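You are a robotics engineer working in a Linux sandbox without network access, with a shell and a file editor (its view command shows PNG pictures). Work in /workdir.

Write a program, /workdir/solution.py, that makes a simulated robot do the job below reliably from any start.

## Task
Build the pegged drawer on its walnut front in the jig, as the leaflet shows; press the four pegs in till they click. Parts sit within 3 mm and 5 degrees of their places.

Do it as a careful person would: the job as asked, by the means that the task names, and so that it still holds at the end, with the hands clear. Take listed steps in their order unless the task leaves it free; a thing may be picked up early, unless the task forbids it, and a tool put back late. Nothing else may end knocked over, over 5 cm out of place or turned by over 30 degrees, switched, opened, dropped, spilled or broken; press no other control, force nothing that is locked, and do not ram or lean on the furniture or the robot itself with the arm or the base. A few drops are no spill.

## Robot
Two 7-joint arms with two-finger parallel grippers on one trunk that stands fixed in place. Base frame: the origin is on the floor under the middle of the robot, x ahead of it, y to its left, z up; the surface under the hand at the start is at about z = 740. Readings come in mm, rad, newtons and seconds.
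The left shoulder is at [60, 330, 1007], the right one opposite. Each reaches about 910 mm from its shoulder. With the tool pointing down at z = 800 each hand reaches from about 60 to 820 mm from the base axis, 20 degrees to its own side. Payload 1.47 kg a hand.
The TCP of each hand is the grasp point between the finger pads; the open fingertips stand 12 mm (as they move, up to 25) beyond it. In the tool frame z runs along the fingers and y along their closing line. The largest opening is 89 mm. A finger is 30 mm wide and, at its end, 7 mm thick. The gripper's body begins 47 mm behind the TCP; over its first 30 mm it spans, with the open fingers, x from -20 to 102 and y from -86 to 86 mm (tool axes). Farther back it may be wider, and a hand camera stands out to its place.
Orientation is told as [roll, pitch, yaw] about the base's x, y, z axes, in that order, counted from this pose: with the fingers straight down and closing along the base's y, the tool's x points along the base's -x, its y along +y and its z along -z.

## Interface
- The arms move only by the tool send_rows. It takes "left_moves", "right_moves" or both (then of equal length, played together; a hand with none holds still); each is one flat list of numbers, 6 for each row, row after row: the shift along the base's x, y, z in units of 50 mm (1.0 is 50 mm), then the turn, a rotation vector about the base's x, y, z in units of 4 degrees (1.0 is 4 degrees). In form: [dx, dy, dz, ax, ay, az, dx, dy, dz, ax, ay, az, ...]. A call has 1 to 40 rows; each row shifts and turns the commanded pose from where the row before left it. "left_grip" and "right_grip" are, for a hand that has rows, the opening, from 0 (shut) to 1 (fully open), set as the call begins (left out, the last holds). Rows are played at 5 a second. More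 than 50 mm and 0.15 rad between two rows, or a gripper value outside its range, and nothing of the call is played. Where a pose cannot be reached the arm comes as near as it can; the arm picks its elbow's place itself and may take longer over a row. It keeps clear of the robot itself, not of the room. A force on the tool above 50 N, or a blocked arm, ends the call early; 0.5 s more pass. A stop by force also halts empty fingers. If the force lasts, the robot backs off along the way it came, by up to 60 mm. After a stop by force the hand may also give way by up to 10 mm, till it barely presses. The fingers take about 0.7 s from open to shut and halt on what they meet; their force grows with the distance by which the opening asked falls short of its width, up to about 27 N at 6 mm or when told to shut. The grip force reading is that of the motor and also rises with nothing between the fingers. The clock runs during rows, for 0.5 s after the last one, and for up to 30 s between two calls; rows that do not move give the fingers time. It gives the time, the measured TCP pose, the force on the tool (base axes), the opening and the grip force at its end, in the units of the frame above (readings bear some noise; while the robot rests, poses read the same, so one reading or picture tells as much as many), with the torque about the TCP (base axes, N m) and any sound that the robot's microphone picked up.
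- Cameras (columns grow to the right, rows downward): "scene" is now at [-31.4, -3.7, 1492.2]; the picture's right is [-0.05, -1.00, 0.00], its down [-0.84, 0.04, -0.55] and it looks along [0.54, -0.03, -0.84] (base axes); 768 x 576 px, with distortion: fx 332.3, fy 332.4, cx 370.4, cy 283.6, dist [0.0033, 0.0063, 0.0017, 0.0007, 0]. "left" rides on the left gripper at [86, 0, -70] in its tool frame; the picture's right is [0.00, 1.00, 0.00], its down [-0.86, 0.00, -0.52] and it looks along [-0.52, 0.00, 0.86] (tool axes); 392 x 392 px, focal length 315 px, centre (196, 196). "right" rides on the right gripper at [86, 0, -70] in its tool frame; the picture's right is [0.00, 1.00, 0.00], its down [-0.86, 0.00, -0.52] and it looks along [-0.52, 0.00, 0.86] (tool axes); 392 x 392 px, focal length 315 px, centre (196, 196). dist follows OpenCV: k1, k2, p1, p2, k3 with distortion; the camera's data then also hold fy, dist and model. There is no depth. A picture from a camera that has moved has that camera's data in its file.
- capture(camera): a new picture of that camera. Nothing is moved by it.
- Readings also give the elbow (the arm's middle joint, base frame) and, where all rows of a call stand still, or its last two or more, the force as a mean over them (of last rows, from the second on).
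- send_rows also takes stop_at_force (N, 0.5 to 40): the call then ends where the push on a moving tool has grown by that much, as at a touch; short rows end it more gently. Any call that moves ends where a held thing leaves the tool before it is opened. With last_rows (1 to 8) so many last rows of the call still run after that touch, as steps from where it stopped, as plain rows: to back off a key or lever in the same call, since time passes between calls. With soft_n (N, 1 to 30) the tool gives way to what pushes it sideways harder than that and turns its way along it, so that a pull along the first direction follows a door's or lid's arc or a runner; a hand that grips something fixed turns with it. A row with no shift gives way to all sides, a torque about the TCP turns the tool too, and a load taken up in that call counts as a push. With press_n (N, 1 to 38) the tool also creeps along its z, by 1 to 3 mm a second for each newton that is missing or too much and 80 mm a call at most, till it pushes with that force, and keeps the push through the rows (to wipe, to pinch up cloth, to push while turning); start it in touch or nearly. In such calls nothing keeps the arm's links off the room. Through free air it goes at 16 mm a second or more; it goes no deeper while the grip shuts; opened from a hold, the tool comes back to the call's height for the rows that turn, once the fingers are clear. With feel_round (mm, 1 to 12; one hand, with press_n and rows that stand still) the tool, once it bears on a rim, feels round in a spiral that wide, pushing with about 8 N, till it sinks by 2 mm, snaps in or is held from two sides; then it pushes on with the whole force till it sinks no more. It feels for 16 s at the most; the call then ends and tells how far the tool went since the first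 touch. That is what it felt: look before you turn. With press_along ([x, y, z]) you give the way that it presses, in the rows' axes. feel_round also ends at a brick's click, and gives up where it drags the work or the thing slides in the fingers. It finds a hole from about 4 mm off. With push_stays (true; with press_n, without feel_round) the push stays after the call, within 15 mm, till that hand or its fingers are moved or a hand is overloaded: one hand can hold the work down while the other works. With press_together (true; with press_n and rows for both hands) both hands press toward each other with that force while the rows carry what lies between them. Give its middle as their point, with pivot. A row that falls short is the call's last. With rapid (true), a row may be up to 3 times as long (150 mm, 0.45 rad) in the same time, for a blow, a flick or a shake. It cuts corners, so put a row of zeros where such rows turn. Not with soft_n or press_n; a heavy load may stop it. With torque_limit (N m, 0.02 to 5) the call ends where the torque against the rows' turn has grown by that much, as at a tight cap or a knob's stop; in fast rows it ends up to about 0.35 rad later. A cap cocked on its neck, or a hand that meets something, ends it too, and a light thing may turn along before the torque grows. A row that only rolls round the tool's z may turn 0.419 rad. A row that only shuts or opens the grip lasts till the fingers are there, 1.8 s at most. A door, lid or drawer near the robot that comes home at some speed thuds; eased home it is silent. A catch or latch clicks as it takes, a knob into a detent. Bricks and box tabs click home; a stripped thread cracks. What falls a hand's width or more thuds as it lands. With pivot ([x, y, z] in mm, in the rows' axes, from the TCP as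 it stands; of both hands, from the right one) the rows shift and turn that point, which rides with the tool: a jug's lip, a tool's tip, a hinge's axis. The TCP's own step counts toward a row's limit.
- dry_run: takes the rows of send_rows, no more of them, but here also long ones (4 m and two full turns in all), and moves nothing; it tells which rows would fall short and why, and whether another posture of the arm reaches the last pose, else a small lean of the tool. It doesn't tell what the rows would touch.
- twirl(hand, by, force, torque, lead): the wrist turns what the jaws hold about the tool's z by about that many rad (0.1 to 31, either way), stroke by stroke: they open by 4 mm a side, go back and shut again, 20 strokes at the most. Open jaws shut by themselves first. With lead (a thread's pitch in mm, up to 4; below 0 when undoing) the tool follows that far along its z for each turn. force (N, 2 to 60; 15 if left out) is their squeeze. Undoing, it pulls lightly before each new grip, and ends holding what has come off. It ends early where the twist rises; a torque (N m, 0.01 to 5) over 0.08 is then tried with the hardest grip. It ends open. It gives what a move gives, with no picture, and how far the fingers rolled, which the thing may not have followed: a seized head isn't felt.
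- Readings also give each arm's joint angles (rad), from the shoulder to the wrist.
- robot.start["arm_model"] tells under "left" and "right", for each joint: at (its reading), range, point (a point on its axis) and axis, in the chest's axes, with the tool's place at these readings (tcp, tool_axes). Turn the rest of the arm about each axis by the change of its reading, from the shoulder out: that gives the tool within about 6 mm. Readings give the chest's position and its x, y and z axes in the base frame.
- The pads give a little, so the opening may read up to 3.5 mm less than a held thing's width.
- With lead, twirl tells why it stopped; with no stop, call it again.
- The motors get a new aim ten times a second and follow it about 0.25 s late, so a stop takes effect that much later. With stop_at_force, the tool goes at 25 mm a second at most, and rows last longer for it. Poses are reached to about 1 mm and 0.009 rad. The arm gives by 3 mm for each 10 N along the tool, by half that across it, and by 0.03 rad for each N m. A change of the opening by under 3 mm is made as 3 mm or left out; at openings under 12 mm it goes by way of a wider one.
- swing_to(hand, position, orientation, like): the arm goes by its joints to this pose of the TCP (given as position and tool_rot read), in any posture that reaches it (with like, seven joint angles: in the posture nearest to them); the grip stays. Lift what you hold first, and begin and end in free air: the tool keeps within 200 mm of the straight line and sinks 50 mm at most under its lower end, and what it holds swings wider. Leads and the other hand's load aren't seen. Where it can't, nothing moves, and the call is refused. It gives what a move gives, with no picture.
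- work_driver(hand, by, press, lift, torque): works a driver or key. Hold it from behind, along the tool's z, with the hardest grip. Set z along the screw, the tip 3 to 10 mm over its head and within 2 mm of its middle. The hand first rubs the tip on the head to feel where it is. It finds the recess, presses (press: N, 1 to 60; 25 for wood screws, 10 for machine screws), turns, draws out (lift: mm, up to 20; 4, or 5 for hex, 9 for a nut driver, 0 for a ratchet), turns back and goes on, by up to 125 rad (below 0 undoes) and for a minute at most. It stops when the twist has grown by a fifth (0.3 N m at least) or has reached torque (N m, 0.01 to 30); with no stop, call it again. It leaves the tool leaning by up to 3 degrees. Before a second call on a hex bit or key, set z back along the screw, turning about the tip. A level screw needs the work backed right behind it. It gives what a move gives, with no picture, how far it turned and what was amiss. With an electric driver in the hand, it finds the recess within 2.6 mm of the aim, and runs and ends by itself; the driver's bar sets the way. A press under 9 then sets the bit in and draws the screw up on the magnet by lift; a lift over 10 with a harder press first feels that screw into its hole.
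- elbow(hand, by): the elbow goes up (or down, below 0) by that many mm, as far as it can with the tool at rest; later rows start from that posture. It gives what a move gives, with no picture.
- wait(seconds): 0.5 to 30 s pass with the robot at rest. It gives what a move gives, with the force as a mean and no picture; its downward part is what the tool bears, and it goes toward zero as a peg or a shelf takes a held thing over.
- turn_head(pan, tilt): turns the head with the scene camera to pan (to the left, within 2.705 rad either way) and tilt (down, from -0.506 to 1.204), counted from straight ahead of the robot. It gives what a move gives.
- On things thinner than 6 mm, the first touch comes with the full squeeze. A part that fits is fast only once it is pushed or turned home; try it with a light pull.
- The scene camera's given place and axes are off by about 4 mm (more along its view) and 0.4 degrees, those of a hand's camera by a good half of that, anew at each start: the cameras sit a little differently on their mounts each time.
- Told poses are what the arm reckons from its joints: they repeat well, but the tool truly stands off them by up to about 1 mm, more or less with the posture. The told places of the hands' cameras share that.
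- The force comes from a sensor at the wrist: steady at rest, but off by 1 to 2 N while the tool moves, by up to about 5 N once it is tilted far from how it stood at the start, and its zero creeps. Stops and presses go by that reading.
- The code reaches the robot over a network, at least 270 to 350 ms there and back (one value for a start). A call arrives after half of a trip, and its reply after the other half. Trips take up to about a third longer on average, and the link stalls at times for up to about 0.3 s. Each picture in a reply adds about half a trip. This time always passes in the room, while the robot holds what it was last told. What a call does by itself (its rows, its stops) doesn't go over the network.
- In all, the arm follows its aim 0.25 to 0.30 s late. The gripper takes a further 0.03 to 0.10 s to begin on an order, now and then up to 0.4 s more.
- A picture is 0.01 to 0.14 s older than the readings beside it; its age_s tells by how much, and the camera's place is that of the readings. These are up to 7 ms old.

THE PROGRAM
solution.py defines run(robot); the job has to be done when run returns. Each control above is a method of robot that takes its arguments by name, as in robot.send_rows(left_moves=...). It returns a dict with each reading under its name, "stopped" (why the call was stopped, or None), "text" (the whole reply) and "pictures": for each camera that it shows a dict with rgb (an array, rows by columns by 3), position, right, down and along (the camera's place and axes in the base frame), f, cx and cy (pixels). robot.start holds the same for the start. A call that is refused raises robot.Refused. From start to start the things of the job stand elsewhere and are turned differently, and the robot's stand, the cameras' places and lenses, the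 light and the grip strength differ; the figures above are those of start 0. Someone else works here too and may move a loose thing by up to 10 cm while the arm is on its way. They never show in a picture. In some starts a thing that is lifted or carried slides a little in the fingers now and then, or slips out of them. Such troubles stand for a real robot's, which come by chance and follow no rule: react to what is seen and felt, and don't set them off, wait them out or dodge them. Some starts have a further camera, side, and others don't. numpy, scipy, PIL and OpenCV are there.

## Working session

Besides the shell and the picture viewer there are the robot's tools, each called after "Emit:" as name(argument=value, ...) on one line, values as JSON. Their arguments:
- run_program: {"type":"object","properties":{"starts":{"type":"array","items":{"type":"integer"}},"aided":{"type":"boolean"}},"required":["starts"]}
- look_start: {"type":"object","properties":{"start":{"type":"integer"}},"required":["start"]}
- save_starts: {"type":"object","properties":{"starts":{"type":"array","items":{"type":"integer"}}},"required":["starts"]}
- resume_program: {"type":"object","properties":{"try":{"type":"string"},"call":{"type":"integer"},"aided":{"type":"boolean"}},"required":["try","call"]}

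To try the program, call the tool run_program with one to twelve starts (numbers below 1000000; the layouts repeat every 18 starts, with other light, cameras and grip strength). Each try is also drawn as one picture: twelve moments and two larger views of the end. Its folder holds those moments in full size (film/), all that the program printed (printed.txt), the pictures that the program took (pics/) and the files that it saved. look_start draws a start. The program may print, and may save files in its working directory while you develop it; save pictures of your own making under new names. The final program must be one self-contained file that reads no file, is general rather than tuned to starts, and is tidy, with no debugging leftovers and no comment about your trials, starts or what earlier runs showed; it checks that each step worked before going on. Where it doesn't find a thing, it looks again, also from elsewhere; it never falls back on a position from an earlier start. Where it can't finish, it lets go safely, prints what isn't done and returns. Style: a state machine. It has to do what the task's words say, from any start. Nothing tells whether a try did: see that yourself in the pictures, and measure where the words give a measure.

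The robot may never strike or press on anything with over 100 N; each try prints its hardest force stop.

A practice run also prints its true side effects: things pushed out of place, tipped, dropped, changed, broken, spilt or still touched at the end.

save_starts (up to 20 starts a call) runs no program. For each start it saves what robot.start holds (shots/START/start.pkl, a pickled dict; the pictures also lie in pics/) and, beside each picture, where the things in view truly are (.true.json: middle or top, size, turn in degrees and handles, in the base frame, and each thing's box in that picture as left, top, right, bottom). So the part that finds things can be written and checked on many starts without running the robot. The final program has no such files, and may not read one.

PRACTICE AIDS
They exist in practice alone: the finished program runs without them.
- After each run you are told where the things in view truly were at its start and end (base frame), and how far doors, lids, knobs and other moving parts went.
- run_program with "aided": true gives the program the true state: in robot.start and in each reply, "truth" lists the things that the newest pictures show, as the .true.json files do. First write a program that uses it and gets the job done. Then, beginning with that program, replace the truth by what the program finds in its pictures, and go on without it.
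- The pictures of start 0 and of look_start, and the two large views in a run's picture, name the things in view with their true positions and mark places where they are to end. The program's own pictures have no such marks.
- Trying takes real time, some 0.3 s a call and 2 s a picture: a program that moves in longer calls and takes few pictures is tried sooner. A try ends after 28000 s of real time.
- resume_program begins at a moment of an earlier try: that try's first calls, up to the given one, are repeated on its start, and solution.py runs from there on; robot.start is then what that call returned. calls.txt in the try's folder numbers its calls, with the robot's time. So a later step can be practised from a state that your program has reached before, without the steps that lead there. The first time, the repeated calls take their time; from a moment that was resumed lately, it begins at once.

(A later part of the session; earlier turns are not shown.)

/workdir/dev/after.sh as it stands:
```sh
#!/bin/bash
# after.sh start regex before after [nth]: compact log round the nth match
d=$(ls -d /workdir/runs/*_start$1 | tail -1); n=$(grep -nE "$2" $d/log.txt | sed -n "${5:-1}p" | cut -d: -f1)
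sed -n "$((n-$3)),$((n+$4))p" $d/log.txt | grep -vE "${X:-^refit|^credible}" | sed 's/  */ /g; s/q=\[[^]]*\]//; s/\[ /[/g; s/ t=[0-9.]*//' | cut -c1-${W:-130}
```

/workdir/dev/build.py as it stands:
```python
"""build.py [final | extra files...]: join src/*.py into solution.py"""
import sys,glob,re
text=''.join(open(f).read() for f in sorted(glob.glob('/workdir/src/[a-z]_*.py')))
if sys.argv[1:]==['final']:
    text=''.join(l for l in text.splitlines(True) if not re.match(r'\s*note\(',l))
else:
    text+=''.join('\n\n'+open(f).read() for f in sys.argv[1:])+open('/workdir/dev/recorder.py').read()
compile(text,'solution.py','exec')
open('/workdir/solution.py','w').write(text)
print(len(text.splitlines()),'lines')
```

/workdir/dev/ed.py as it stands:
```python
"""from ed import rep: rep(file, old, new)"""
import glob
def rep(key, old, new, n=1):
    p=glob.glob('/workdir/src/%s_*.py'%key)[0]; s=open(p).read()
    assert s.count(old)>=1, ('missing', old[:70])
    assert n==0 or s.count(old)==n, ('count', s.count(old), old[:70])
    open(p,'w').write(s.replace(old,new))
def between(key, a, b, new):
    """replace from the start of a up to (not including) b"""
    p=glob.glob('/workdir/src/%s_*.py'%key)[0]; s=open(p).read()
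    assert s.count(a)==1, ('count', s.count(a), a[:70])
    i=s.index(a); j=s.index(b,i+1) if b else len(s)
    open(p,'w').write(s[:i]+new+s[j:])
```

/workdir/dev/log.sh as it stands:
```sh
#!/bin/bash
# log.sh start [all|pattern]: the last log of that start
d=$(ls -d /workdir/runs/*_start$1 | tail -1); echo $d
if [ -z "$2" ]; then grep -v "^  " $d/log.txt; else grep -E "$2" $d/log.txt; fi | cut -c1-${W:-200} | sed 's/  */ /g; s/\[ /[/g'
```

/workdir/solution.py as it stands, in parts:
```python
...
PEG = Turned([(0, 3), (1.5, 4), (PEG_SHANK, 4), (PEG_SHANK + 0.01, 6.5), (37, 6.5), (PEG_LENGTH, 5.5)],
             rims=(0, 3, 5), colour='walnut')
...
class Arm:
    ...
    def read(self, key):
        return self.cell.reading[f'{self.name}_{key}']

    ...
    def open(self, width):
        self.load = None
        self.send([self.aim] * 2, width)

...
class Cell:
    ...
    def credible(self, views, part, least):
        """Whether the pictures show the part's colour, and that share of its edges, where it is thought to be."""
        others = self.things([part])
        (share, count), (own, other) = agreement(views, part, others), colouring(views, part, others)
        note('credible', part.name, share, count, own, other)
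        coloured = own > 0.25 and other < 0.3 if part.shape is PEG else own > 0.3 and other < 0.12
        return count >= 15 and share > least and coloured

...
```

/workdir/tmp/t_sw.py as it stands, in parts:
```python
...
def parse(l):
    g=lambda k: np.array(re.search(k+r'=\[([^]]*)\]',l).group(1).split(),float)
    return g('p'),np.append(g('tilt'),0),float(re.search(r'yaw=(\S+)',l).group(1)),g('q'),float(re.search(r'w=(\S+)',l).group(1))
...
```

```bash
cd /workdir; cat src/b_vision.py | sed -n 1,291p
```

```text
# ---------------------------------------------------------------- pictures

GAMMA = 2.2     # the light at a pixel is its value to this power


class View:
    """A picture with its camera, which truly stands a small step (slack) off its told pose."""

    def __init__(self, picture, mount=None, screens=()):
        axes = Rotation.from_matrix(np.array([picture['right'], picture['down'], picture['along']]).T).as_matrix()
        self.place(Pose(picture['position'], axes) @ (mount or Pose()))
        self.focal = np.array([picture['f'], picture.get('fy', picture['f'])])
        self.centre = np.array([picture['cx'], picture['cy']]) - 0.5
        self.screens = list(screens)
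        image = np.ascontiguousarray(picture['rgb'])
        if picture.get('dist') is not None:
            lens = np.array([[self.focal[0], 0, self.centre[0]], [0, self.focal[1], self.centre[1]], [0, 0, 1]])
            image = cv2.undistort(image, lens, np.array(picture['dist'], float))
        self.image = image.astype(np.float32)
        self.size = np.array(image.shape[1::-1])
        self.slopes, self.colours = {}, None

    def place(self, told, slack=np.zeros(6)):
        self.told, self.slack, self.pose = told, np.array(slack), told.stepped(slack, told)

    def project(self, points):
        local = self.pose.local(points)
        return self.centre + self.focal * local[..., :2] / np.maximum(local[..., 2:], 1)

    def ray(self, pixels):
        flat = (np.asarray(pixels, float) - self.centre) / self.focal
        return unit(np.concatenate([flat, np.ones_like(flat[..., :1])], -1)) @ self.pose.R.T

    def land(self, pixels, height):
        """Where the pixels' rays meet that height."""
        rays = self.ray(pixels)
        return self.pose.p + rays * (height - self.pose.p[2]) / rays[..., 2:]

    def frames(self, points, margin=3):
        pixels = self.project(points)
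        return ((pixels > margin) & (pixels < self.size - 1 - margin)).all(-1) & (self.pose.local(points)[..., 2] > 20)

    def shows(self, points, bodies):
        """Which points lie in the picture with none of the bodies or grippers before them."""
        shown = self.frames(points)
        shown[shown] = in_sight(points[shown], self.pose.p, [*bodies, *self.screens])
        return shown

    def contrast(self, pixels, normals, blur):
        """How sharply the light changes at the pixels along the normals. In light, unlike in pixel values, blur shifts no edge."""
        if blur not in self.slopes:
            smooth = cv2.GaussianBlur(self.image ** GAMMA / GAMMA, (0, 0), blur)
            self.slopes[blur] = [cv2.Scharr(smooth, -1, *way, scale=np.hypot(blur, 0.7) / 32) for way in ((1, 0), (0, 1))]
        across, down = (sample(slope, pixels, cv2.INTER_CUBIC) for slope in self.slopes[blur])
        return norm(across * normals[..., :1] + down * normals[..., 1:])

    def grain(self, pixels):
        """The least contrast that counts as an edge at these pixels."""
        brightness = sample(self.image, pixels).mean(-1) + 5
        return 0.2 * np.sqrt(brightness + 5) * brightness ** (GAMMA - 1)


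def in_sight(points, eye, bodies):
    """Which points have none of the bodies between them and the eye."""
    free = np.ones(len(points), bool)
    if len(points):
        centre = points.mean(0)
        line, spread = np.linspace(centre, eye, 12), norm(points - centre).max() + norm(eye - centre) / 22
        for body in bodies:
            if body.distance(line).min() < spread:
                free[free] = body.shape.passage(body.pose.local(points[free]), body.pose.local(eye)) < 0.6
    return free


def sample(image, pixels, method=cv2.INTER_LINEAR, outside=0.0):
    flat = np.asarray(pixels, np.float32).reshape(-1, 2)
    padded = np.resize(flat, (len(flat) // 1024 + 1, 1024, 2))
    values = cv2.remap(image, padded, None, method, borderValue=outside)
    return values.reshape(-1, *image.shape[2:])[:len(flat)].reshape(*pixels.shape[:-1], *image.shape[2:])


def picture_normals(view, points, tangents):
    along = view.project(points + 0.5 * tangents) - view.project(points - 0.5 * tangents)
    return unit(along)[..., ::-1] * (-1, 1), norm(along)


def outline(view, body, others=(), spacing=2.5):
    """Points and tangents of the body's edges that the view shows, clear of one another."""
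    points, tangents = body.shape.edges(body.pose.local(view.pose.p))
    points, tangents = body.pose(points), tangents @ body.pose.R.T
    shown = view.shows(points, [body] + [other for other in others if other is not body])
    points, tangents = points[shown], tangents[shown]
    if len(points) < 2:
        return points, tangents
    pixels = view.project(points)
    normals, _ = picture_normals(view, points, tangents)
    keep = np.ones(len(points), bool)
    i, j = cKDTree(pixels).query_pairs(2.2, output_type='ndarray').T
    crowded = abs(((pixels[i] - pixels[j]) * normals[i]).sum(1)) > 0.7
    keep[i[crowded]] = keep[j[crowded]] = False
    _, first = np.unique(np.floor(pixels[keep] / spacing), axis=0, return_index=True)
    return points[keep][first], tangents[keep][first]


def edge_offsets(view, points, tangents, reach):
    """For each point, the normal in the picture and how far along it the best edge lies (nan: none)."""
    normals, _ = picture_normals(view, points, tangents)
    steps = span(reach + 0.5, 0.5)
    trail = view.project(points)[:, None] + steps[:, None] * normals[:, None]
    sideways = normals[:, None, ::-1] * (1, -1)
    profile = sum(view.contrast(trail + k * sideways, normals[:, None], 0.7) for k in (-1, 0, 1)) / 3
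    before, here, after = profile[:, :-2], profile[:, 1:-1], profile[:, 2:]
    sharpness = here / view.grain(trail[:, 1:-1])
    merit = np.sqrt(sharpness) * np.exp(-(steps[1:-1] / reach) ** 2) * ((here >= before) & (here > after) & (sharpness > 1))
    best = np.arange(len(points)), merit.argmax(1)
    bend = np.minimum(before[best] - 2 * here[best] + after[best], -1e-9)
    offsets = steps[1:-1][best[1]] + 0.25 * (before[best] - after[best]) / bend
    return normals, np.where(merit[best] > 0, offsets, np.nan), sharpness[best]


def agreement(views, body, others=(), ends=False):
    """The share of the body's visible edges, or of those across its length, that the pictures confirm, and the number of points tried."""
    offsets, lengthwise = [], body.pose.R[:, body.long_axis()]
    for view in views:
        points, tangents = outline(view, body, others)
        offsets.extend(edge_offsets(view, points, tangents, 1.5)[1][abs(tangents @ lengthwise) < (0.9 if ends else 2)])
    return (np.mean(np.abs(offsets) < 0.8) if offsets else 0.0), len(offsets)


def support(views, body, others=()):
    """Evidence for the body's pose: sharp edges where they should be count for it, and missing ones against it."""
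    total = 0.0
    for view in views:
        _, offsets, contrast = edge_offsets(view, *outline(view, body, others), 1.5)
        total += np.sum((abs(offsets) < 0.8) * contrast / (contrast + 4) - 0.3)
    return total


def search(views, bodies, others, frame, ranges, doubt=np.zeros(6)):
    """Move the bodies together to the best of a grid of poses, by their edges and colours.

    ranges gives (half width, step) for some of the six axes of frame; doubt is what a unit of each costs, as a share of the score.
    """
    if not ranges:
        return
    steps = np.zeros((1, 6))
    for axis, (half, step) in ranges.items():
        steps = (steps[:, None] + span(half, step)[:, None] * np.eye(6)[axis]).reshape(-1, 6)
    turns = turn(steps[:, 3:] @ frame.R.T)
    score, scenery = np.zeros(len(steps)), [*bodies, *(other for other in others if other not in bodies)]
    for view, body in itertools.product(views, bodies):
        points, tangents = outline(view, body, scenery)
        if not len(points):
            continue
        weight, thinned = len(points), slice(None, None, len(points) // 250 + 1)
        normals, _ = picture_normals(view, points[thinned], tangents[thinned])
        inner = patches(view, body, scenery) if body.shape.colour else points[:0]
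        points = np.vstack([points[thinned], inner[::len(inner) // 150 + 1]])
        tint = likeness(view, body.shape.colour) if len(inner) else None
        for chunk in np.array_split(np.arange(len(steps)), len(steps) // 1000 + 1):
            moved = (points - frame.p) @ turns[chunk].transpose(0, 2, 1) + frame(steps[chunk, :3])[:, None]
            on_edges, on_faces = np.split(view.project(moved), [len(normals)], axis=1)
            contrast = view.contrast(on_edges, normals, 1.2) / view.grain(on_edges)
            score[chunk] += weight * (contrast / (contrast + 4)).mean(1)
            if len(inner):
                score[chunk] += weight * COLOUR_WEIGHT * sample(tint, on_faces).mean(1)
    best = steps[(score - score.max() * (abs(steps) @ doubt)).argmax()]
    for body in bodies:
        body.pose = body.pose.stepped(best, frame)


def likely_slides(views, body, others, way, reach):
    """The shifts along a way at which the body's edges that run across this way would fit well."""
    lengths = span(reach, 0.5)
    score = np.zeros(len(lengths))
    for view in views:
        points, tangents = outline(view, body, others)
        across = abs(tangents @ way) < 0.9
        pixels = view.project(points[across] + lengths[:, None, None] * way)
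        contrast = view.contrast(pixels, picture_normals(view, points[across], tangents[across])[0], 1.2) / view.grain(pixels)
        score += (contrast / (contrast + 4)).sum(1)
    peaks = (score == maximum_filter1d(score, 21)) & (score > np.median(score) + 0.6 * (score.max() - np.median(score)))
    return [lengths[k] * way for k in np.argsort(-score * peaks)[:3] if peaks[k] and abs(lengths[k]) > reach / 20]


COLOUR_WEIGHT, EDGE_WEIGHT = 0.4, 0.6
POSTURE_PLAY = np.array([0.7, 0.7, 0.7, 0.12, 0.12, 0.12])
MOUNT_PLAY = np.array([3, 3, 3, 0.4, 0.4, 0.4])


def adjust(views, freedom, others=(), reaches=(4, 3, 2, 1.5, 1.5), mount_play=MOUNT_PLAY * 1e-3, focus=None):
    """Fit bodies and cameras to the edges in the pictures; returns the shift common to the cameras.

    freedom maps each body to a frame and to how far it may be off along and about that frame's axes.
    Edges near the point focus count most.
    """
    bodies = list(freedom)
    scenery = bodies + [other for other in others if other not in freedom]
    play = np.concatenate([freedom[body][1] for body in bodies] + [POSTURE_PLAY] * len(views) + [mount_play])
    state = np.zeros(len(play))
    parts = state.reshape(-1, 6)
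    parts[len(bodies):-1] = [view.slack for view in views]
    starts = [body.pose for body in bodies] + [view.told for view in views]

    def leverage(pull, points, frame):
        return np.hstack([pull @ frame.R, np.radians(np.cross(points - frame.p, pull)) @ frame.R])

    @functools.lru_cache
    def edges(view, body, place):
        """The visible edges in the body's axes, found anew only when it has moved to another place."""
        points, tangents = outline(view, body, scenery)
        return body.pose.local(points), tangents @ body.pose.R

    for reach in reaches:
        rows, offsets, weights = [np.zeros((0, len(play)))], [[]], [[]]
        for (v, view), (b, body) in itertools.product(enumerate(views, len(bodies)), enumerate(bodies)):
            points, tangents = edges(view, body, tuple(np.round(parts[b] / 1.5)))
            points, tangents = body.pose(points), tangents @ body.pose.R.T
            normals, offset, contrast = edge_offsets(view, points, tangents, reach)
            found = ~np.isnan(offset)
            points, normals = points[found], normals[found]
            pull = np.stack([((view.project(points + 0.5 * axis) - view.project(points - 0.5 * axis)) * normals).sum(1)
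                             for axis in (X, Y, Z)], 1)
            row = np.zeros((len(points), len(parts), 6))
            frame = freedom[body][0]
            row[:, b] = leverage(pull, points, frame + frame.R @ parts[b, :3])
            row[:, v] = row[:, -1] = -leverage(pull, points, view.pose)
            rows.append(row.reshape(len(points), len(play)))
            offsets.append(offset[found])
            nearness = 1.0 if focus is None else 0.25 + 3 / (1 + (norm(points - focus) / 40) ** 2)
            weights.append(nearness * contrast[found] / (contrast[found] + 3))
        rows, offsets, weights = np.vstack(rows), np.concatenate(offsets), np.concatenate(weights)
        change = np.zeros(len(play))
        for tolerance in reach * np.array([0.6, 0.4, 0.3, 0.25]):
            weighted = rows.T * (EDGE_WEIGHT * weights / (1 + ((offsets - rows @ change) / tolerance) ** 2))
            change = np.linalg.solve(weighted @ rows + np.diag(play ** -2), weighted @ offsets - state / play ** 2)
        state += change
        for k, body in enumerate(bodies):
            body.pose = starts[k].stepped(parts[k], freedom[body][0])
        for k, view in enumerate(views, len(bodies)):
            view.place(starts[k].stepped(parts[-1], starts[k]), parts[k])
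    return Pose(parts[-1, :3], turn(parts[-1, 3:]))


def calibrate(views, front, others=()):
    """Fit the front, and how the camera sits on its mount, to views of the front from several sides."""
    corners = front.corners()
    marks, frame = front.pose.local(corners), front.pose
    told, seen = [view.told for view in views], []
    for view in views:
        front.pose = frame
        search([view], [front], others, frame, {0: (25, 1.5), 1: (25, 1.5), 2: (8, 4), 5: (3, 1.5)})
        search([view], [front], others, front.pose, {0: (3, 0.8), 1: (12, 0.8), 2: (4.5, 1.5), 5: (1.5, 0.5)})
        adjust([view], {front: (front.pose, np.array([3, 3, 3, 0.3, 0.3, 1]))}, others, (3, 2, 1.5))
        seen.append(view.project(front.pose(marks)))
    play = np.concatenate([(20, 20, 1, 0.05, 0.05, 3), MOUNT_PLAY])

    def misses(state):
        front.pose = frame.stepped(state[:6], frame)
        for view, pose in zip(views, told):
            view.place(pose.stepped(state[6:], pose))
        return np.concatenate([state / play] + [(view.project(front.pose(marks)) - pixels).ravel()
                                                for view, pixels in zip(views, seen)])

    state = least_squares(misses, np.zeros(12), loss='soft_l1').x
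    misses(state)
    rest = adjust(views, {front: (front.pose, play[:6])}, others, (3, 2, 1.5, 1.5), MOUNT_PLAY)
    return Pose(state[6:9], turn(state[9:])) @ rest


# ---------------------------------------------------------------- the gripper's outline

FINGER = 30.0   # a finger's width


def fingertip(width):
    """How far the fingertips stand beyond the TCP at that opening."""
    return np.interp(width, (0, 27, 45, 58, 71, 80, 89), (25, 24.3, 22.8, 21, 18, 15.3, 12))


def gripper_boxes(width):
    """Boxes in the tool frame that cover the gripper, the camera's housing last."""
    tip, half = fingertip(width), width / 2
    finger = [(7, tip - 10, tip), (8, tip - 18, tip - 10), (13, tip - 38, tip - 18)]
    boxes = [(-FINGER / 2, FINGER / 2, *sorted((way * half, way * (half + y))), z0, z1) for y, z0, z1 in finger for way in (-1, 1)]
    for way in (-1, 1):
        boxes.append((-20, 20, *sorted((way * (half + 2), way * (half + 26))), tip - 62, tip - 38))
        boxes.append((-23, 23, *sorted((way * 15, way * max(half + 42, 62))), -85, tip - 62))
    return boxes + [(-58, -40, -21, 21, -125, -76), (-40, 40, -58, 58, -160, -75), (40, 106, -24, 24, -125, -47)]
```

```bash
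cd /workdir; python3 dev/pic.py 047_start140 100 103 raw cols=4; sed -n 1,233p src/c_finding.py | grep -n "def colouring" -A 22; grep -n "def patches" -A 22 src/c_finding.py; grep -n "def likeness" -A 25 src/c_finding.py
```

```text
50:def colouring(views, body, others=()):
51-    """The shares of the body's visible faces that have its colour in the pictures, and that have another one."""
52-    found = np.concatenate([sample(likeness(view, body.shape.colour), view.project(patches(view, body, others))) for view in views])
53-    return (np.mean(found > 0.3), np.mean(found < -0.3)) if len(found) else (0.0, 0.0)
54-
55-
56-def silhouette(view, body):
57-    """The pixels that the box round a body takes up."""
58-    mask = np.zeros(view.image.shape[:2], np.uint8)
59-    points = body.pose(lattice(body.shape.low, body.shape.high, 40))
60-    points = points[view.pose.local(points)[:, 2] > 15]
61-    if len(points) > 2:
62-        cv2.fillConvexPoly(mask, cv2.convexHull(np.int32(view.project(points).round())), 1)
63-    return mask > 0
64-
65-
66-def grown(mask, pixels):
67-    return cv2.dilate(np.uint8(mask), np.ones((2 * pixels + 1,) * 2)) > 0
68-
69-
70-def table_extent(view):
71-    """The least and the greatest x and y of the mat."""
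72-    mat = cv2.morphologyEx(np.uint8(colour_maps(view)['mat'] > 0.9), cv2.MORPH_OPEN, np.ones((5, 5)))
41:def patches(view, body, others=()):
42-    """Points spread over the faces of the body that the view shows, a little in from its outline."""
43-    shape = body.shape
44-    surface, middle = shape.skin(body.size() / 22), (shape.low + shape.high) / 2
45-    inner = middle + (surface - middle) * (1 - 3.5 / (shape.high - shape.low))
46-    shown = view.shows(body.pose(surface), [body, *(other for other in others if other is not body)])
47-    return body.pose(inner[shown & shape.solid(inner)])
48-
49-
50-def colouring(views, body, others=()):
51-    """The shares of the body's visible faces that have its colour in the pictures, and that have another one."""
52-    found = np.concatenate([sample(likeness(view, body.shape.colour), view.project(patches(view, body, others))) for view in views])
53-    return (np.mean(found > 0.3), np.mean(found < -0.3)) if len(found) else (0.0, 0.0)
54-
55-
56-def silhouette(view, body):
57-    """The pixels that the box round a body takes up."""
58-    mask = np.zeros(view.image.shape[:2], np.uint8)
59-    points = body.pose(lattice(body.shape.low, body.shape.high, 40))
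60-    points = points[view.pose.local(points)[:, 2] > 15]
61-    if len(points) > 2:
62-        cv2.fillConvexPoly(mask, cv2.convexHull(np.int32(view.project(points).round())), 1)
63-    return mask > 0
35:def likeness(view, colour):
36-    """For each pixel, from 1 where it has the colour to -1 where it has another; 0 where that is not clear."""
37-    maps = colour_maps(view)
38-    return np.clip(2 * maps[colour] - sum(maps[name] for name in COLOURS), -1, 1) * (view.image[..., 1] < 250)
39-
40-
41-def patches(view, body, others=()):
42-    """Points spread over the faces of the body that the view shows, a little in from its outline."""
43-    shape = body.shape
44-    surface, middle = shape.skin(body.size() / 22), (shape.low + shape.high) / 2
45-    inner = middle + (surface - middle) * (1 - 3.5 / (shape.high - shape.low))
46-    shown = view.shows(body.pose(surface), [body, *(other for other in others if other is not body)])
47-    return body.pose(inner[shown & shape.solid(inner)])
48-
49-
50-def colouring(views, body, others=()):
51-    """The shares of the body's visible faces that have its colour in the pictures, and that have another one."""
52-    found = np.concatenate([sample(likeness(view, body.shape.colour), view.project(patches(view, body, others))) for view in views])
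53-    return (np.mean(found > 0.3), np.mean(found < -0.3)) if len(found) else (0.0, 0.0)
54-
55-
56-def silhouette(view, body):
57-    """The pixels that the box round a body takes up."""
58-    mask = np.zeros(view.image.shape[:2], np.uint8)
59-    points = body.pose(lattice(body.shape.low, body.shape.high, 40))
60-    points = points[view.pose.local(points)[:, 2] > 15]
```

View /workdir/tmp/m.png

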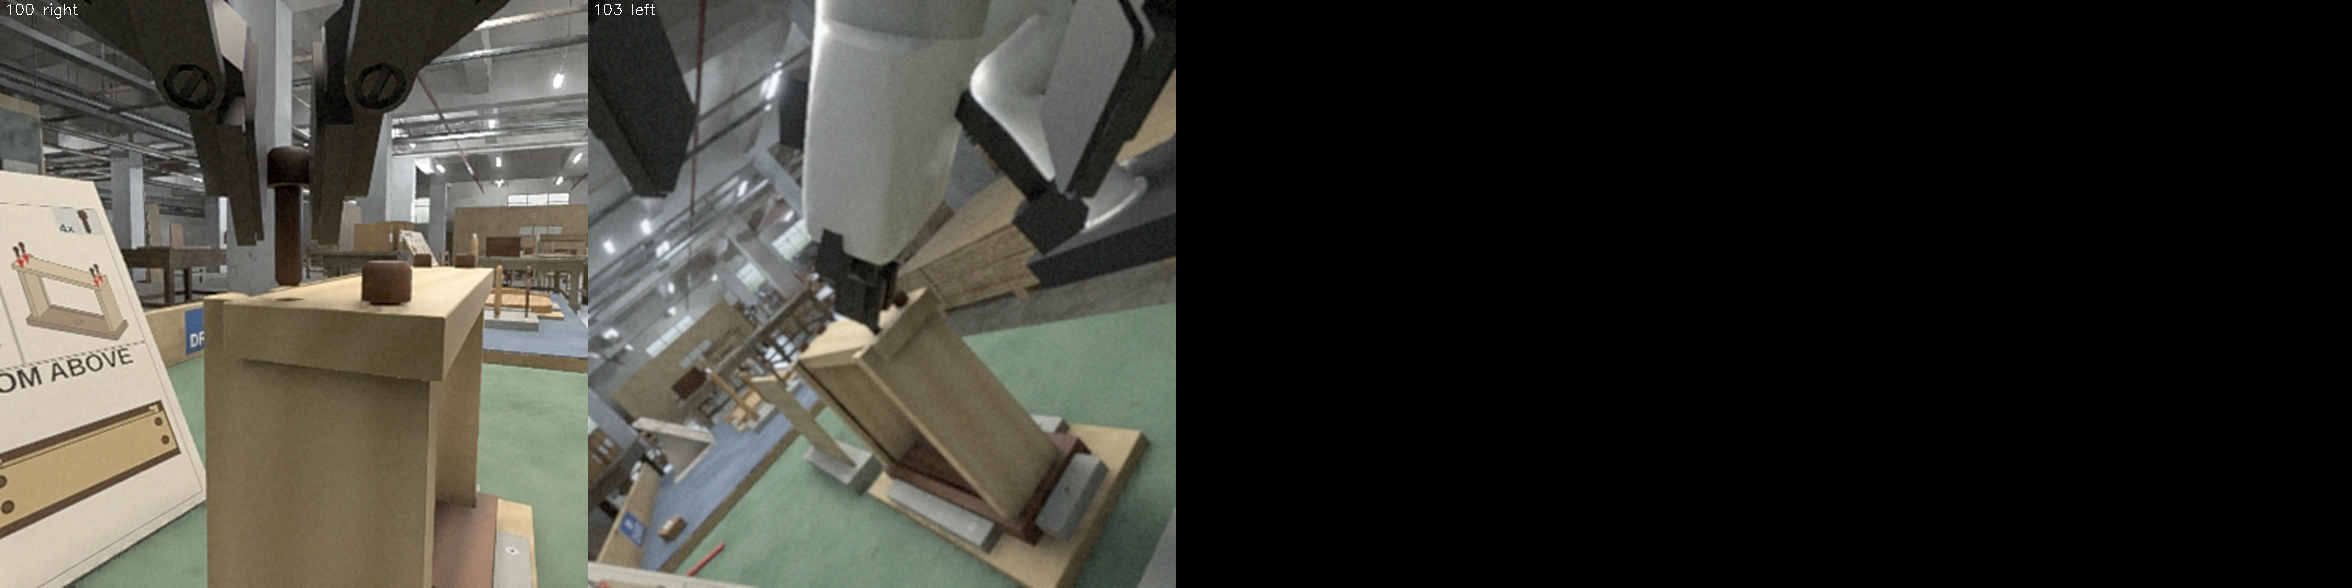

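```bash
cd /workdir; X='^refit' W=150 dev/after.sh 140 'cannot see how' 7 0 1 | grep credible; echo ---; X='^refit' W=150 dev/after.sh 146 'TROUBLE' 30 30 1
```

```text
credible peg 0.75 75 0.17 0.14
credible peg 0.72 80 0.15 0.18
credible peg 0.82 89 0.12 0.41
---
 swing l p=[591.9 196. 1070. ] tilt=[-0.1 -19.9] yaw=-179.9 F=[0.0, 0.2, -0.2] w=88.7  
 send l p=[590.9 195. 946.3] tilt=[-0.2 -19.8] yaw=180.0 F=[0.0, -0.2, 0.3] w=34.9  
 pic 15 left
credible right side 0.91 199 1.00 0.00
 send l p=[592.3 194.8 947. ] tilt=[-0.2 -20.4] yaw=179.9 F=[0.2, -0.2, 0.5] w=34.9  
 send l p=[611. 194. 895.5] tilt=[-0.2 -20.4] yaw=179.9 F=[0.3, -0.1, 0.2] w=34.9  
 send l p=[610.8 194.4 895.1] tilt=[-0.2 -20.4] yaw=179.9 F=[0.2, 0.2, 0.2] w=14.8  
 send l p=[610.1 194.2 970.4] tilt=[-0.2 -20.4] yaw=179.9 F=[0.0, 0.0, -1.0] w=14.8  
 send l p=[579.8 -157.9 970.5] tilt=[-0.2 -20.3] yaw=179.9 F=[0.0, 0.1, -0.6] w=14.8  
 pic 16 left
 pic 17 right
measure right side [583.69 -157.36 821.6 0.28 0.15 -0.07] 12 in hand moved [-2.3 1.11 0.31 0.49 0.43 0.03]
credible right side 0.88 493 1.00 0.00
 send l p=[581.1 -157.6 923.7] tilt=[-0.5 -20.7] yaw=-179.9 F=[0.0, 0.0, -1.0] w=14.8  
 pic 18 left
 pic 19 right
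measure right side [586.56 -158.14 775.26 -0.27 -0.35 0.02] 1 in hand moved [0.52 -0.26 0.42 -0.23 -0.1 -0.02]
credible right side 0.87 557 1.00 0.00
 send l p=[580.2 -157.8 921.9] tilt=[-0.3 -20.2] yaw=179.5 F=[-0.1, 0.3, -0.9] w=14.8  
 send l p=[580.7 -158. 918.7] tilt=[-0.3 -20.2] yaw=179.5 F=[0.1, 0.3, 0.0] w=14.8  stopped in row 4 (left hand): the force on the tool changed by as 
 send l p=[581.9 -157.7 913.9] tilt=[-0.3 -20.6] yaw=-180.0 F=[1.2, 0.7, 6.8] w=14.8  
felt None
 pic 20 left
 pic 21 right
measure right side [587.28 -157.86 765.5 -0.12 -0.04 -0. ] 1 in hand moved [0.07 -0.31 0.05 -0.12 0.26 -0.01]
credible right side 0.35 495 0.79 0.20
measure right side [572.87 -156.73 768.29 0.23 5.98 0.03] 12 in hand moved [-14.32 0.82 2.92 0.23 6.27 0.02]
credible right side 0.88 503 1.00 0.00
side [-12.6 0.75 6.56 0.22 5.98 0.14]
TROUBLE the right side does not go into its housing
 send l p=[579.2 -158.2 926.9] tilt=[-0.3 -20.5] yaw=-179.9 F=[0.3, 0.0, -0.9] w=14.8  
 send l p=[580.1 -158.1 981.6] tilt=[-0.4 -26.2] yaw=-179.8 F=[0.0, 0.1, -1.1] w=14.8  
 pic 22 left
 pic 23 right
measure right side [585.3 -158.01 833.92 -0.13 0.38 0.14] 2 in hand moved [0.1 -0.4 -1.89 -0.16 -0.04 -0.03]
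credible right side 0.87 456 0.97 0.00
 send l p=[580.1 -158. 922.4] tilt=[-0.3 -26.6] yaw=-179.9 F=[0.0, 0.0, -1.0] w=14.8  
 pic 24 left
 pic 25 right
measure right side [586.7 -157.3 776.75 0.04 -0.1 0.11] 1 in hand moved [0.37 0.35 1.99 0.07 -0.08 0.04]
credible right side 0.87 534 1.00 0.00
 send l p=[579.3 -158. 919.8] tilt=[-0.3 -26.6] yaw=-179.9 F=[-0.2, 0.1, -0.8] w=14.8  
 send l p=[579.2 -158.1 907.4] tilt=[-0.1 -26.7] yaw=-179.9 F=[0.7, -0.2, 2.2] w=14.8  
 pic 26 left
 pic 27 right
measure right side [585.58 -156.85 760.73 0.23 -0.05 0.05] 1 in hand moved [-0.51 0.02 -1.03 -0.02 0.16 -0.05]
credible right side 0.89 461 1.00 0.00
side [0.12 0.66 -1. 0.23 -0.05 0.15]
 send l p=[579. -158. 907.4] tilt=[-0.1 -26.7] yaw=-179.9 F=[0.0, -0.3, 0.1] w=35.2  
 send l p=[554. -158.2 956.8] tilt=[-0.3 -26.7] yaw=179.9 F=[0.2, 0.1, 0.2] w=35.2  
 pic 28 left
 pic 29 right
credible right side 0.91 466 1.00 0.00
in place right side [171] [0.17 0.47 -0.4 0.28 -0.12 0.08]
 send l p=[553.4 -158.9 1070. ] tilt=[-0.3 -26.6] yaw=179.9 F=[0.3, 0.1, 0.0] w=35.2  
 swing l p=[542.3 219.7 1069.7] tilt=[-0.2 -15. ] yaw=20.0 F=[0.2, -0.1, 0.2] w=35.2  
 send l p=[541.6 218.5 1012. ] tilt=[0.3 -15. ] yaw=20.0 F=[0.2, 0.1, 0.2] w=88.4  
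 pic 30 left
credible left side 0.95 248 1.00 0.00
```

```bash
cd /workdir; W=150 dev/after.sh 143 'TROUBLE' 14 12 1; echo ----; W=150 dev/log.sh 147 'TROUBLE|plan|lies|blob|stop'
```

```text
lies peg [29]
lies [270.93 353.4 743.61 -9.61 -92.3 76.5 ]
plan peg right 8.91 [11.08 -15.18 34.98 -100.61 51.12 90.59]
plan peg left 9.31 [8.37 18.91 43.47 131.22 85.43 -40.12]
plan peg right 8.38 [11.08 -15.18 34.98 -100.61 51.12 90.59]
 swing r p=[245.7 191.8 1069.7] tilt=[-0.4 0.1] yaw=-138.2 F=[0.2, -0.3, -0.7] w=88.9  
makes way left
 send l p=[301.9 367.9 1070.5] tilt=[-15.1 25.6] yaw=139.9 F=[0.2, 0.6, 0.3] w=88.9  
 swing l p=[149.6 709.9 1106.5] tilt=[0.1 -0. ] yaw=-99.9 F=[0.1, -0.1, 0.5] w=88.9  
dry run refused right
dry run refused right
dry run refused right
dry run refused right
stuck right [246.53 331.45 795.96 168.06 64.47 0. ]
TROUBLE the right hand has no clear way
 swing r p=[149.7 -710.2 1106.8] tilt=[-0. 0.1] yaw=99.9 F=[0.0, -0.2, -0.6] w=88.9  
 swing l p=[329.5 279.5 1069.8] tilt=[-0.2 -0.1] yaw=20.0 F=[-0.1, 0.0, 0.0] w=88.9  
 send l p=[329.9 279.6 881.7] tilt=[0.3 0.2] yaw=20.1 F=[0.3, 0.0, 0.4] w=88.9  
 pic 80 left
 send l p=[330. 279.4 1069.9] tilt=[0.7 0.4] yaw=20.2 F=[0.4, 0.2, -0.2] w=88.9  
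 swing l p=[149.5 710.1 1106.1] tilt=[-0. -0.1] yaw=-99.8 F=[0.2, -0.2, 0.2] w=88.9  
 pic 81 scene
blob peg [255.05 339.48 740. ]
 swing l p=[302.8 367.7 1070.1] tilt=[-15. 26.] yaw=60.0 F=[0.3, 0.1, 0.4] w=88.9  
 send l p=[302.9 367.4 831. ] tilt=[-15.1 26.1] yaw=60.1 F=[0.3, 0.7, 0.7] w=88.9  
 pic 82 left
----
/workdir/runs/047_start147
blob back [364.06 -429.69 740.17]
lies back [128, 88]
lies [330.45 -425.58 755.49 -0.02 0.01 84.78]
plan right side left 1.91 [0. 0. 145.61 180. -0. 0. ]
plan left side left 1.46 [0. 0. 145.61 180. -0. 0. ]
 send l t=264.5 p=[435.7 107.1 914. ] tilt=[0.3 -0.5] yaw=179.6 F=[-0.2, 0.1, -0.2] w=14.8 q=[0.2 -0.1 0.3 2.3 0. 0.9 0.5] stopped in row 4 (
 send l t=268.5 p=[436.4 105.9 906.7] tilt=[0.8 -0.4] yaw=-180.0 F=[-0.4, 0.3, -0.1] w=14.8 q=[0.2 -0. 0.3 2.3 -0. 0.9 0.5] stopped in row 2 
felt stopped in row 2 (left hand): it sank and bears again, or is held from two sides; the commanded pose is now the measured one
plan back right 4.58 [-0. -2.17 8.98 -123.4 123.4 8.09]
plan peg left 4.44 [0. 0. 50.96 180. -0. 0. ]
 send l t=447.9 p=[416.5 -108.2 978.9] tilt=[-0.1 0.1] yaw=-180.0 F=[-0.3, 0.0, 0.0] w=0.0 q=[0.6 0.3 0.3 1.6 -0.1 1.2 1. ] stopped in row 7
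plan peg left 4.40 [0. 0. 50.96 180. -0. 0. ]
 send l t=526.9 p=[415.8 106.4 972.7] tilt=[1.3 -0.7] yaw=-180.0 F=[-0.2, -0.1, -0.1] w=12.8 q=[0.1 -0.2 0.4 2.2 0.1 1.1 0.5] stopped in row 2
 send l t=543.5 p=[417. 106.8 978.1] tilt=[-0.1 -0. ] yaw=-180.0 F=[-0.2, 0.0, 0.7] w=0.0 q=[0.1 -0.2 0.4 2.2 0.1 1.1 0.5] stopped in row 7 (l
plan peg left 4.55 [0. 0. 50.96 180. -0. 0. ]
 send l t=651.1 p=[444. -108. 971.5] tilt=[-0.1 -0. ] yaw=-179.9 F=[0.1, 0.6, 0.4] w=12.8 q=[0.6 0.4 0.4 1.5 -0.2 1.2 0.9] stopped in row 2
 send l t=667.1 p=[444.4 -107.6 978.3] tilt=[-0.1 -0. ] yaw=-179.9 F=[-0.2, 0.6, 0.7] w=0.0 q=[0.6 0.4 0.4 1.5 -0.1 1.3 0.9] stopped in row 7
plan peg left 4.43 [0. 0. 50.96 180. -0. 0. ]
 send l t=747.2 p=[431.3 152.6 1003.1] tilt=[0.1 -0.4] yaw=-179.6 F=[0.1, 0.3, 0.1] w=0.0 q=[0.2 -0.2 0.2 2.2 0.1 1.2 0.4] stopped in row 32
TROUBLE the peg slipped out of the fingers
blob peg [445.73 207.77 740. ]
lies peg [17, 1]
lies [416.67 193.75 743.49 62.08 81.68 105.32]
blob peg [480.43 198.08 740. ]
lies peg [21]
lies [477.15 179.99 743.53 -79.13 -37.79 -51.07]
blob peg [538.52 201.37 740. ]
lies peg [22, 7]
lies [535.58 179.06 743.38 -76.09 -46.79 -60.7 ]
lies peg [40, 34, 5]
lies [535.74 179.24 743.44 -71.37 49.89 46.61]
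plan peg left 6.42 [-17.03 -8.39 34.99 -21.92 94.13 19.74]
plan peg right 10.07 [-22.9 1.51 37.95 158.78 -5.24 80.9 ]
plan peg left 7.25 [-19.37 -9.54 31.48 -19.64 84.35 21.07]
 send l t=949.7 p=[538.6 206.1 777.8] tilt=[10.1 -1.2] yaw=84.1 F=[0.5, 0.3, -0.3] w=26.1 q=[0.3 0.4 0. 2.1 -0.3 0.7 -1.1] stopped in row 7 (le
TROUBLE the fingers missed the peg
blob peg [538.09 200.99 740. ]
lies peg [23, 2]
lies [535.68 179.24 743.61 -16.23 -117.65 -131.85]
lies peg [38, 33]
lies [535.78 179.26 743.61 -66.62 58.44 56.7 ]
plan peg left 7.45 [-18.47 -4.45 20.92 -83.99 59.3 -61.01]
plan peg right 10.01 [-21.91 6.46 38. 152.49 -22.03 77.7 ]
plan peg left 8.32 [-18.47 -4.45 20.92 -83.99 59.3 -61.01]
 send l t=1030.5 p=[239.7 30.3 765.1] tilt=[0.2 0. ] yaw=-180.0 F=[0.4, 0.8, 0.5] w=38.3 q=[0.3 0.1 0.7 2.7 -0.1 0.4 1.1] stopped in row 16 (l
blob peg [243.43 42.23 740. ]
lies peg [27]
lies [237.33 11.82 743.61 -78.82 31.68 26.25]
lies peg [46, 41, 9]
lies [237.23 11.67 743.6 -66.47 -66.18 -80.18]
plan peg right 10.08 [13.1 -18.56 38.05 -59.31 -114.49 -30.23]
TROUBLE the peg is not where it was
blob peg [242.26 36.47 740. ]
lies peg [26]
lies [237.22 11.62 743.58 -35.65 -102.94 -117.75]
lies peg [44, 40, 9]
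lies [237.19 11.61 743.68 6.98 118.17 131.3 ]
lies peg [64, 59]
lies [237.19 11.53 743.53 -76.29 39.15 35.07]
plan peg right 10.58 [4.03 -20.32 43.46 -119.26 97.95 36.51]
 send r t=1224.4 p=[445.4 107.4 982.4] tilt=[0.1 0.1] yaw=101.3 F=[-0.4, -1.2, 0.6] w=0.0 q=[1. 0.4 -0.2 1.5 0.1 1.3 2.2] stopped in row 8 (ri
plan bottom right 3.63 [0. 0. 85.07 127.28 -127.28 0. ]
 send r t=1342.3 p=[459.4 -0.9 966. ] tilt=[-0.3 -0.1] yaw=89.8 F=[-0.5, -1.1, 0.9] w=0.0 q=[0.3 0.2 0.4 1.8 -0.1 1.1 2.3] stopped in row 16 (
```

```bash
cd /workdir; python3 - <<'E'
import sys
sys.path.insert(0,'/workdir/dev')
from ed import *
rep('e', """        coloured = own > 0.25 and other < 0.3 if part.shape is PEG else own > 0.3 and other < 0.12
""", """        coloured = own > (0.1 if share > 0.7 else 0.25) and other < 0.3 if part.shape is PEG else own > 0.3 and other < 0.12
""", 1)
E
python3 dev/build.py; wc -l solution.py; python3 -c "import ast;ast.parse(open('solution.py').read())"; rm -rf tmp/src_048; cp -r src tmp/src_048
```

```text
2485 lines
2485 solution.py
```

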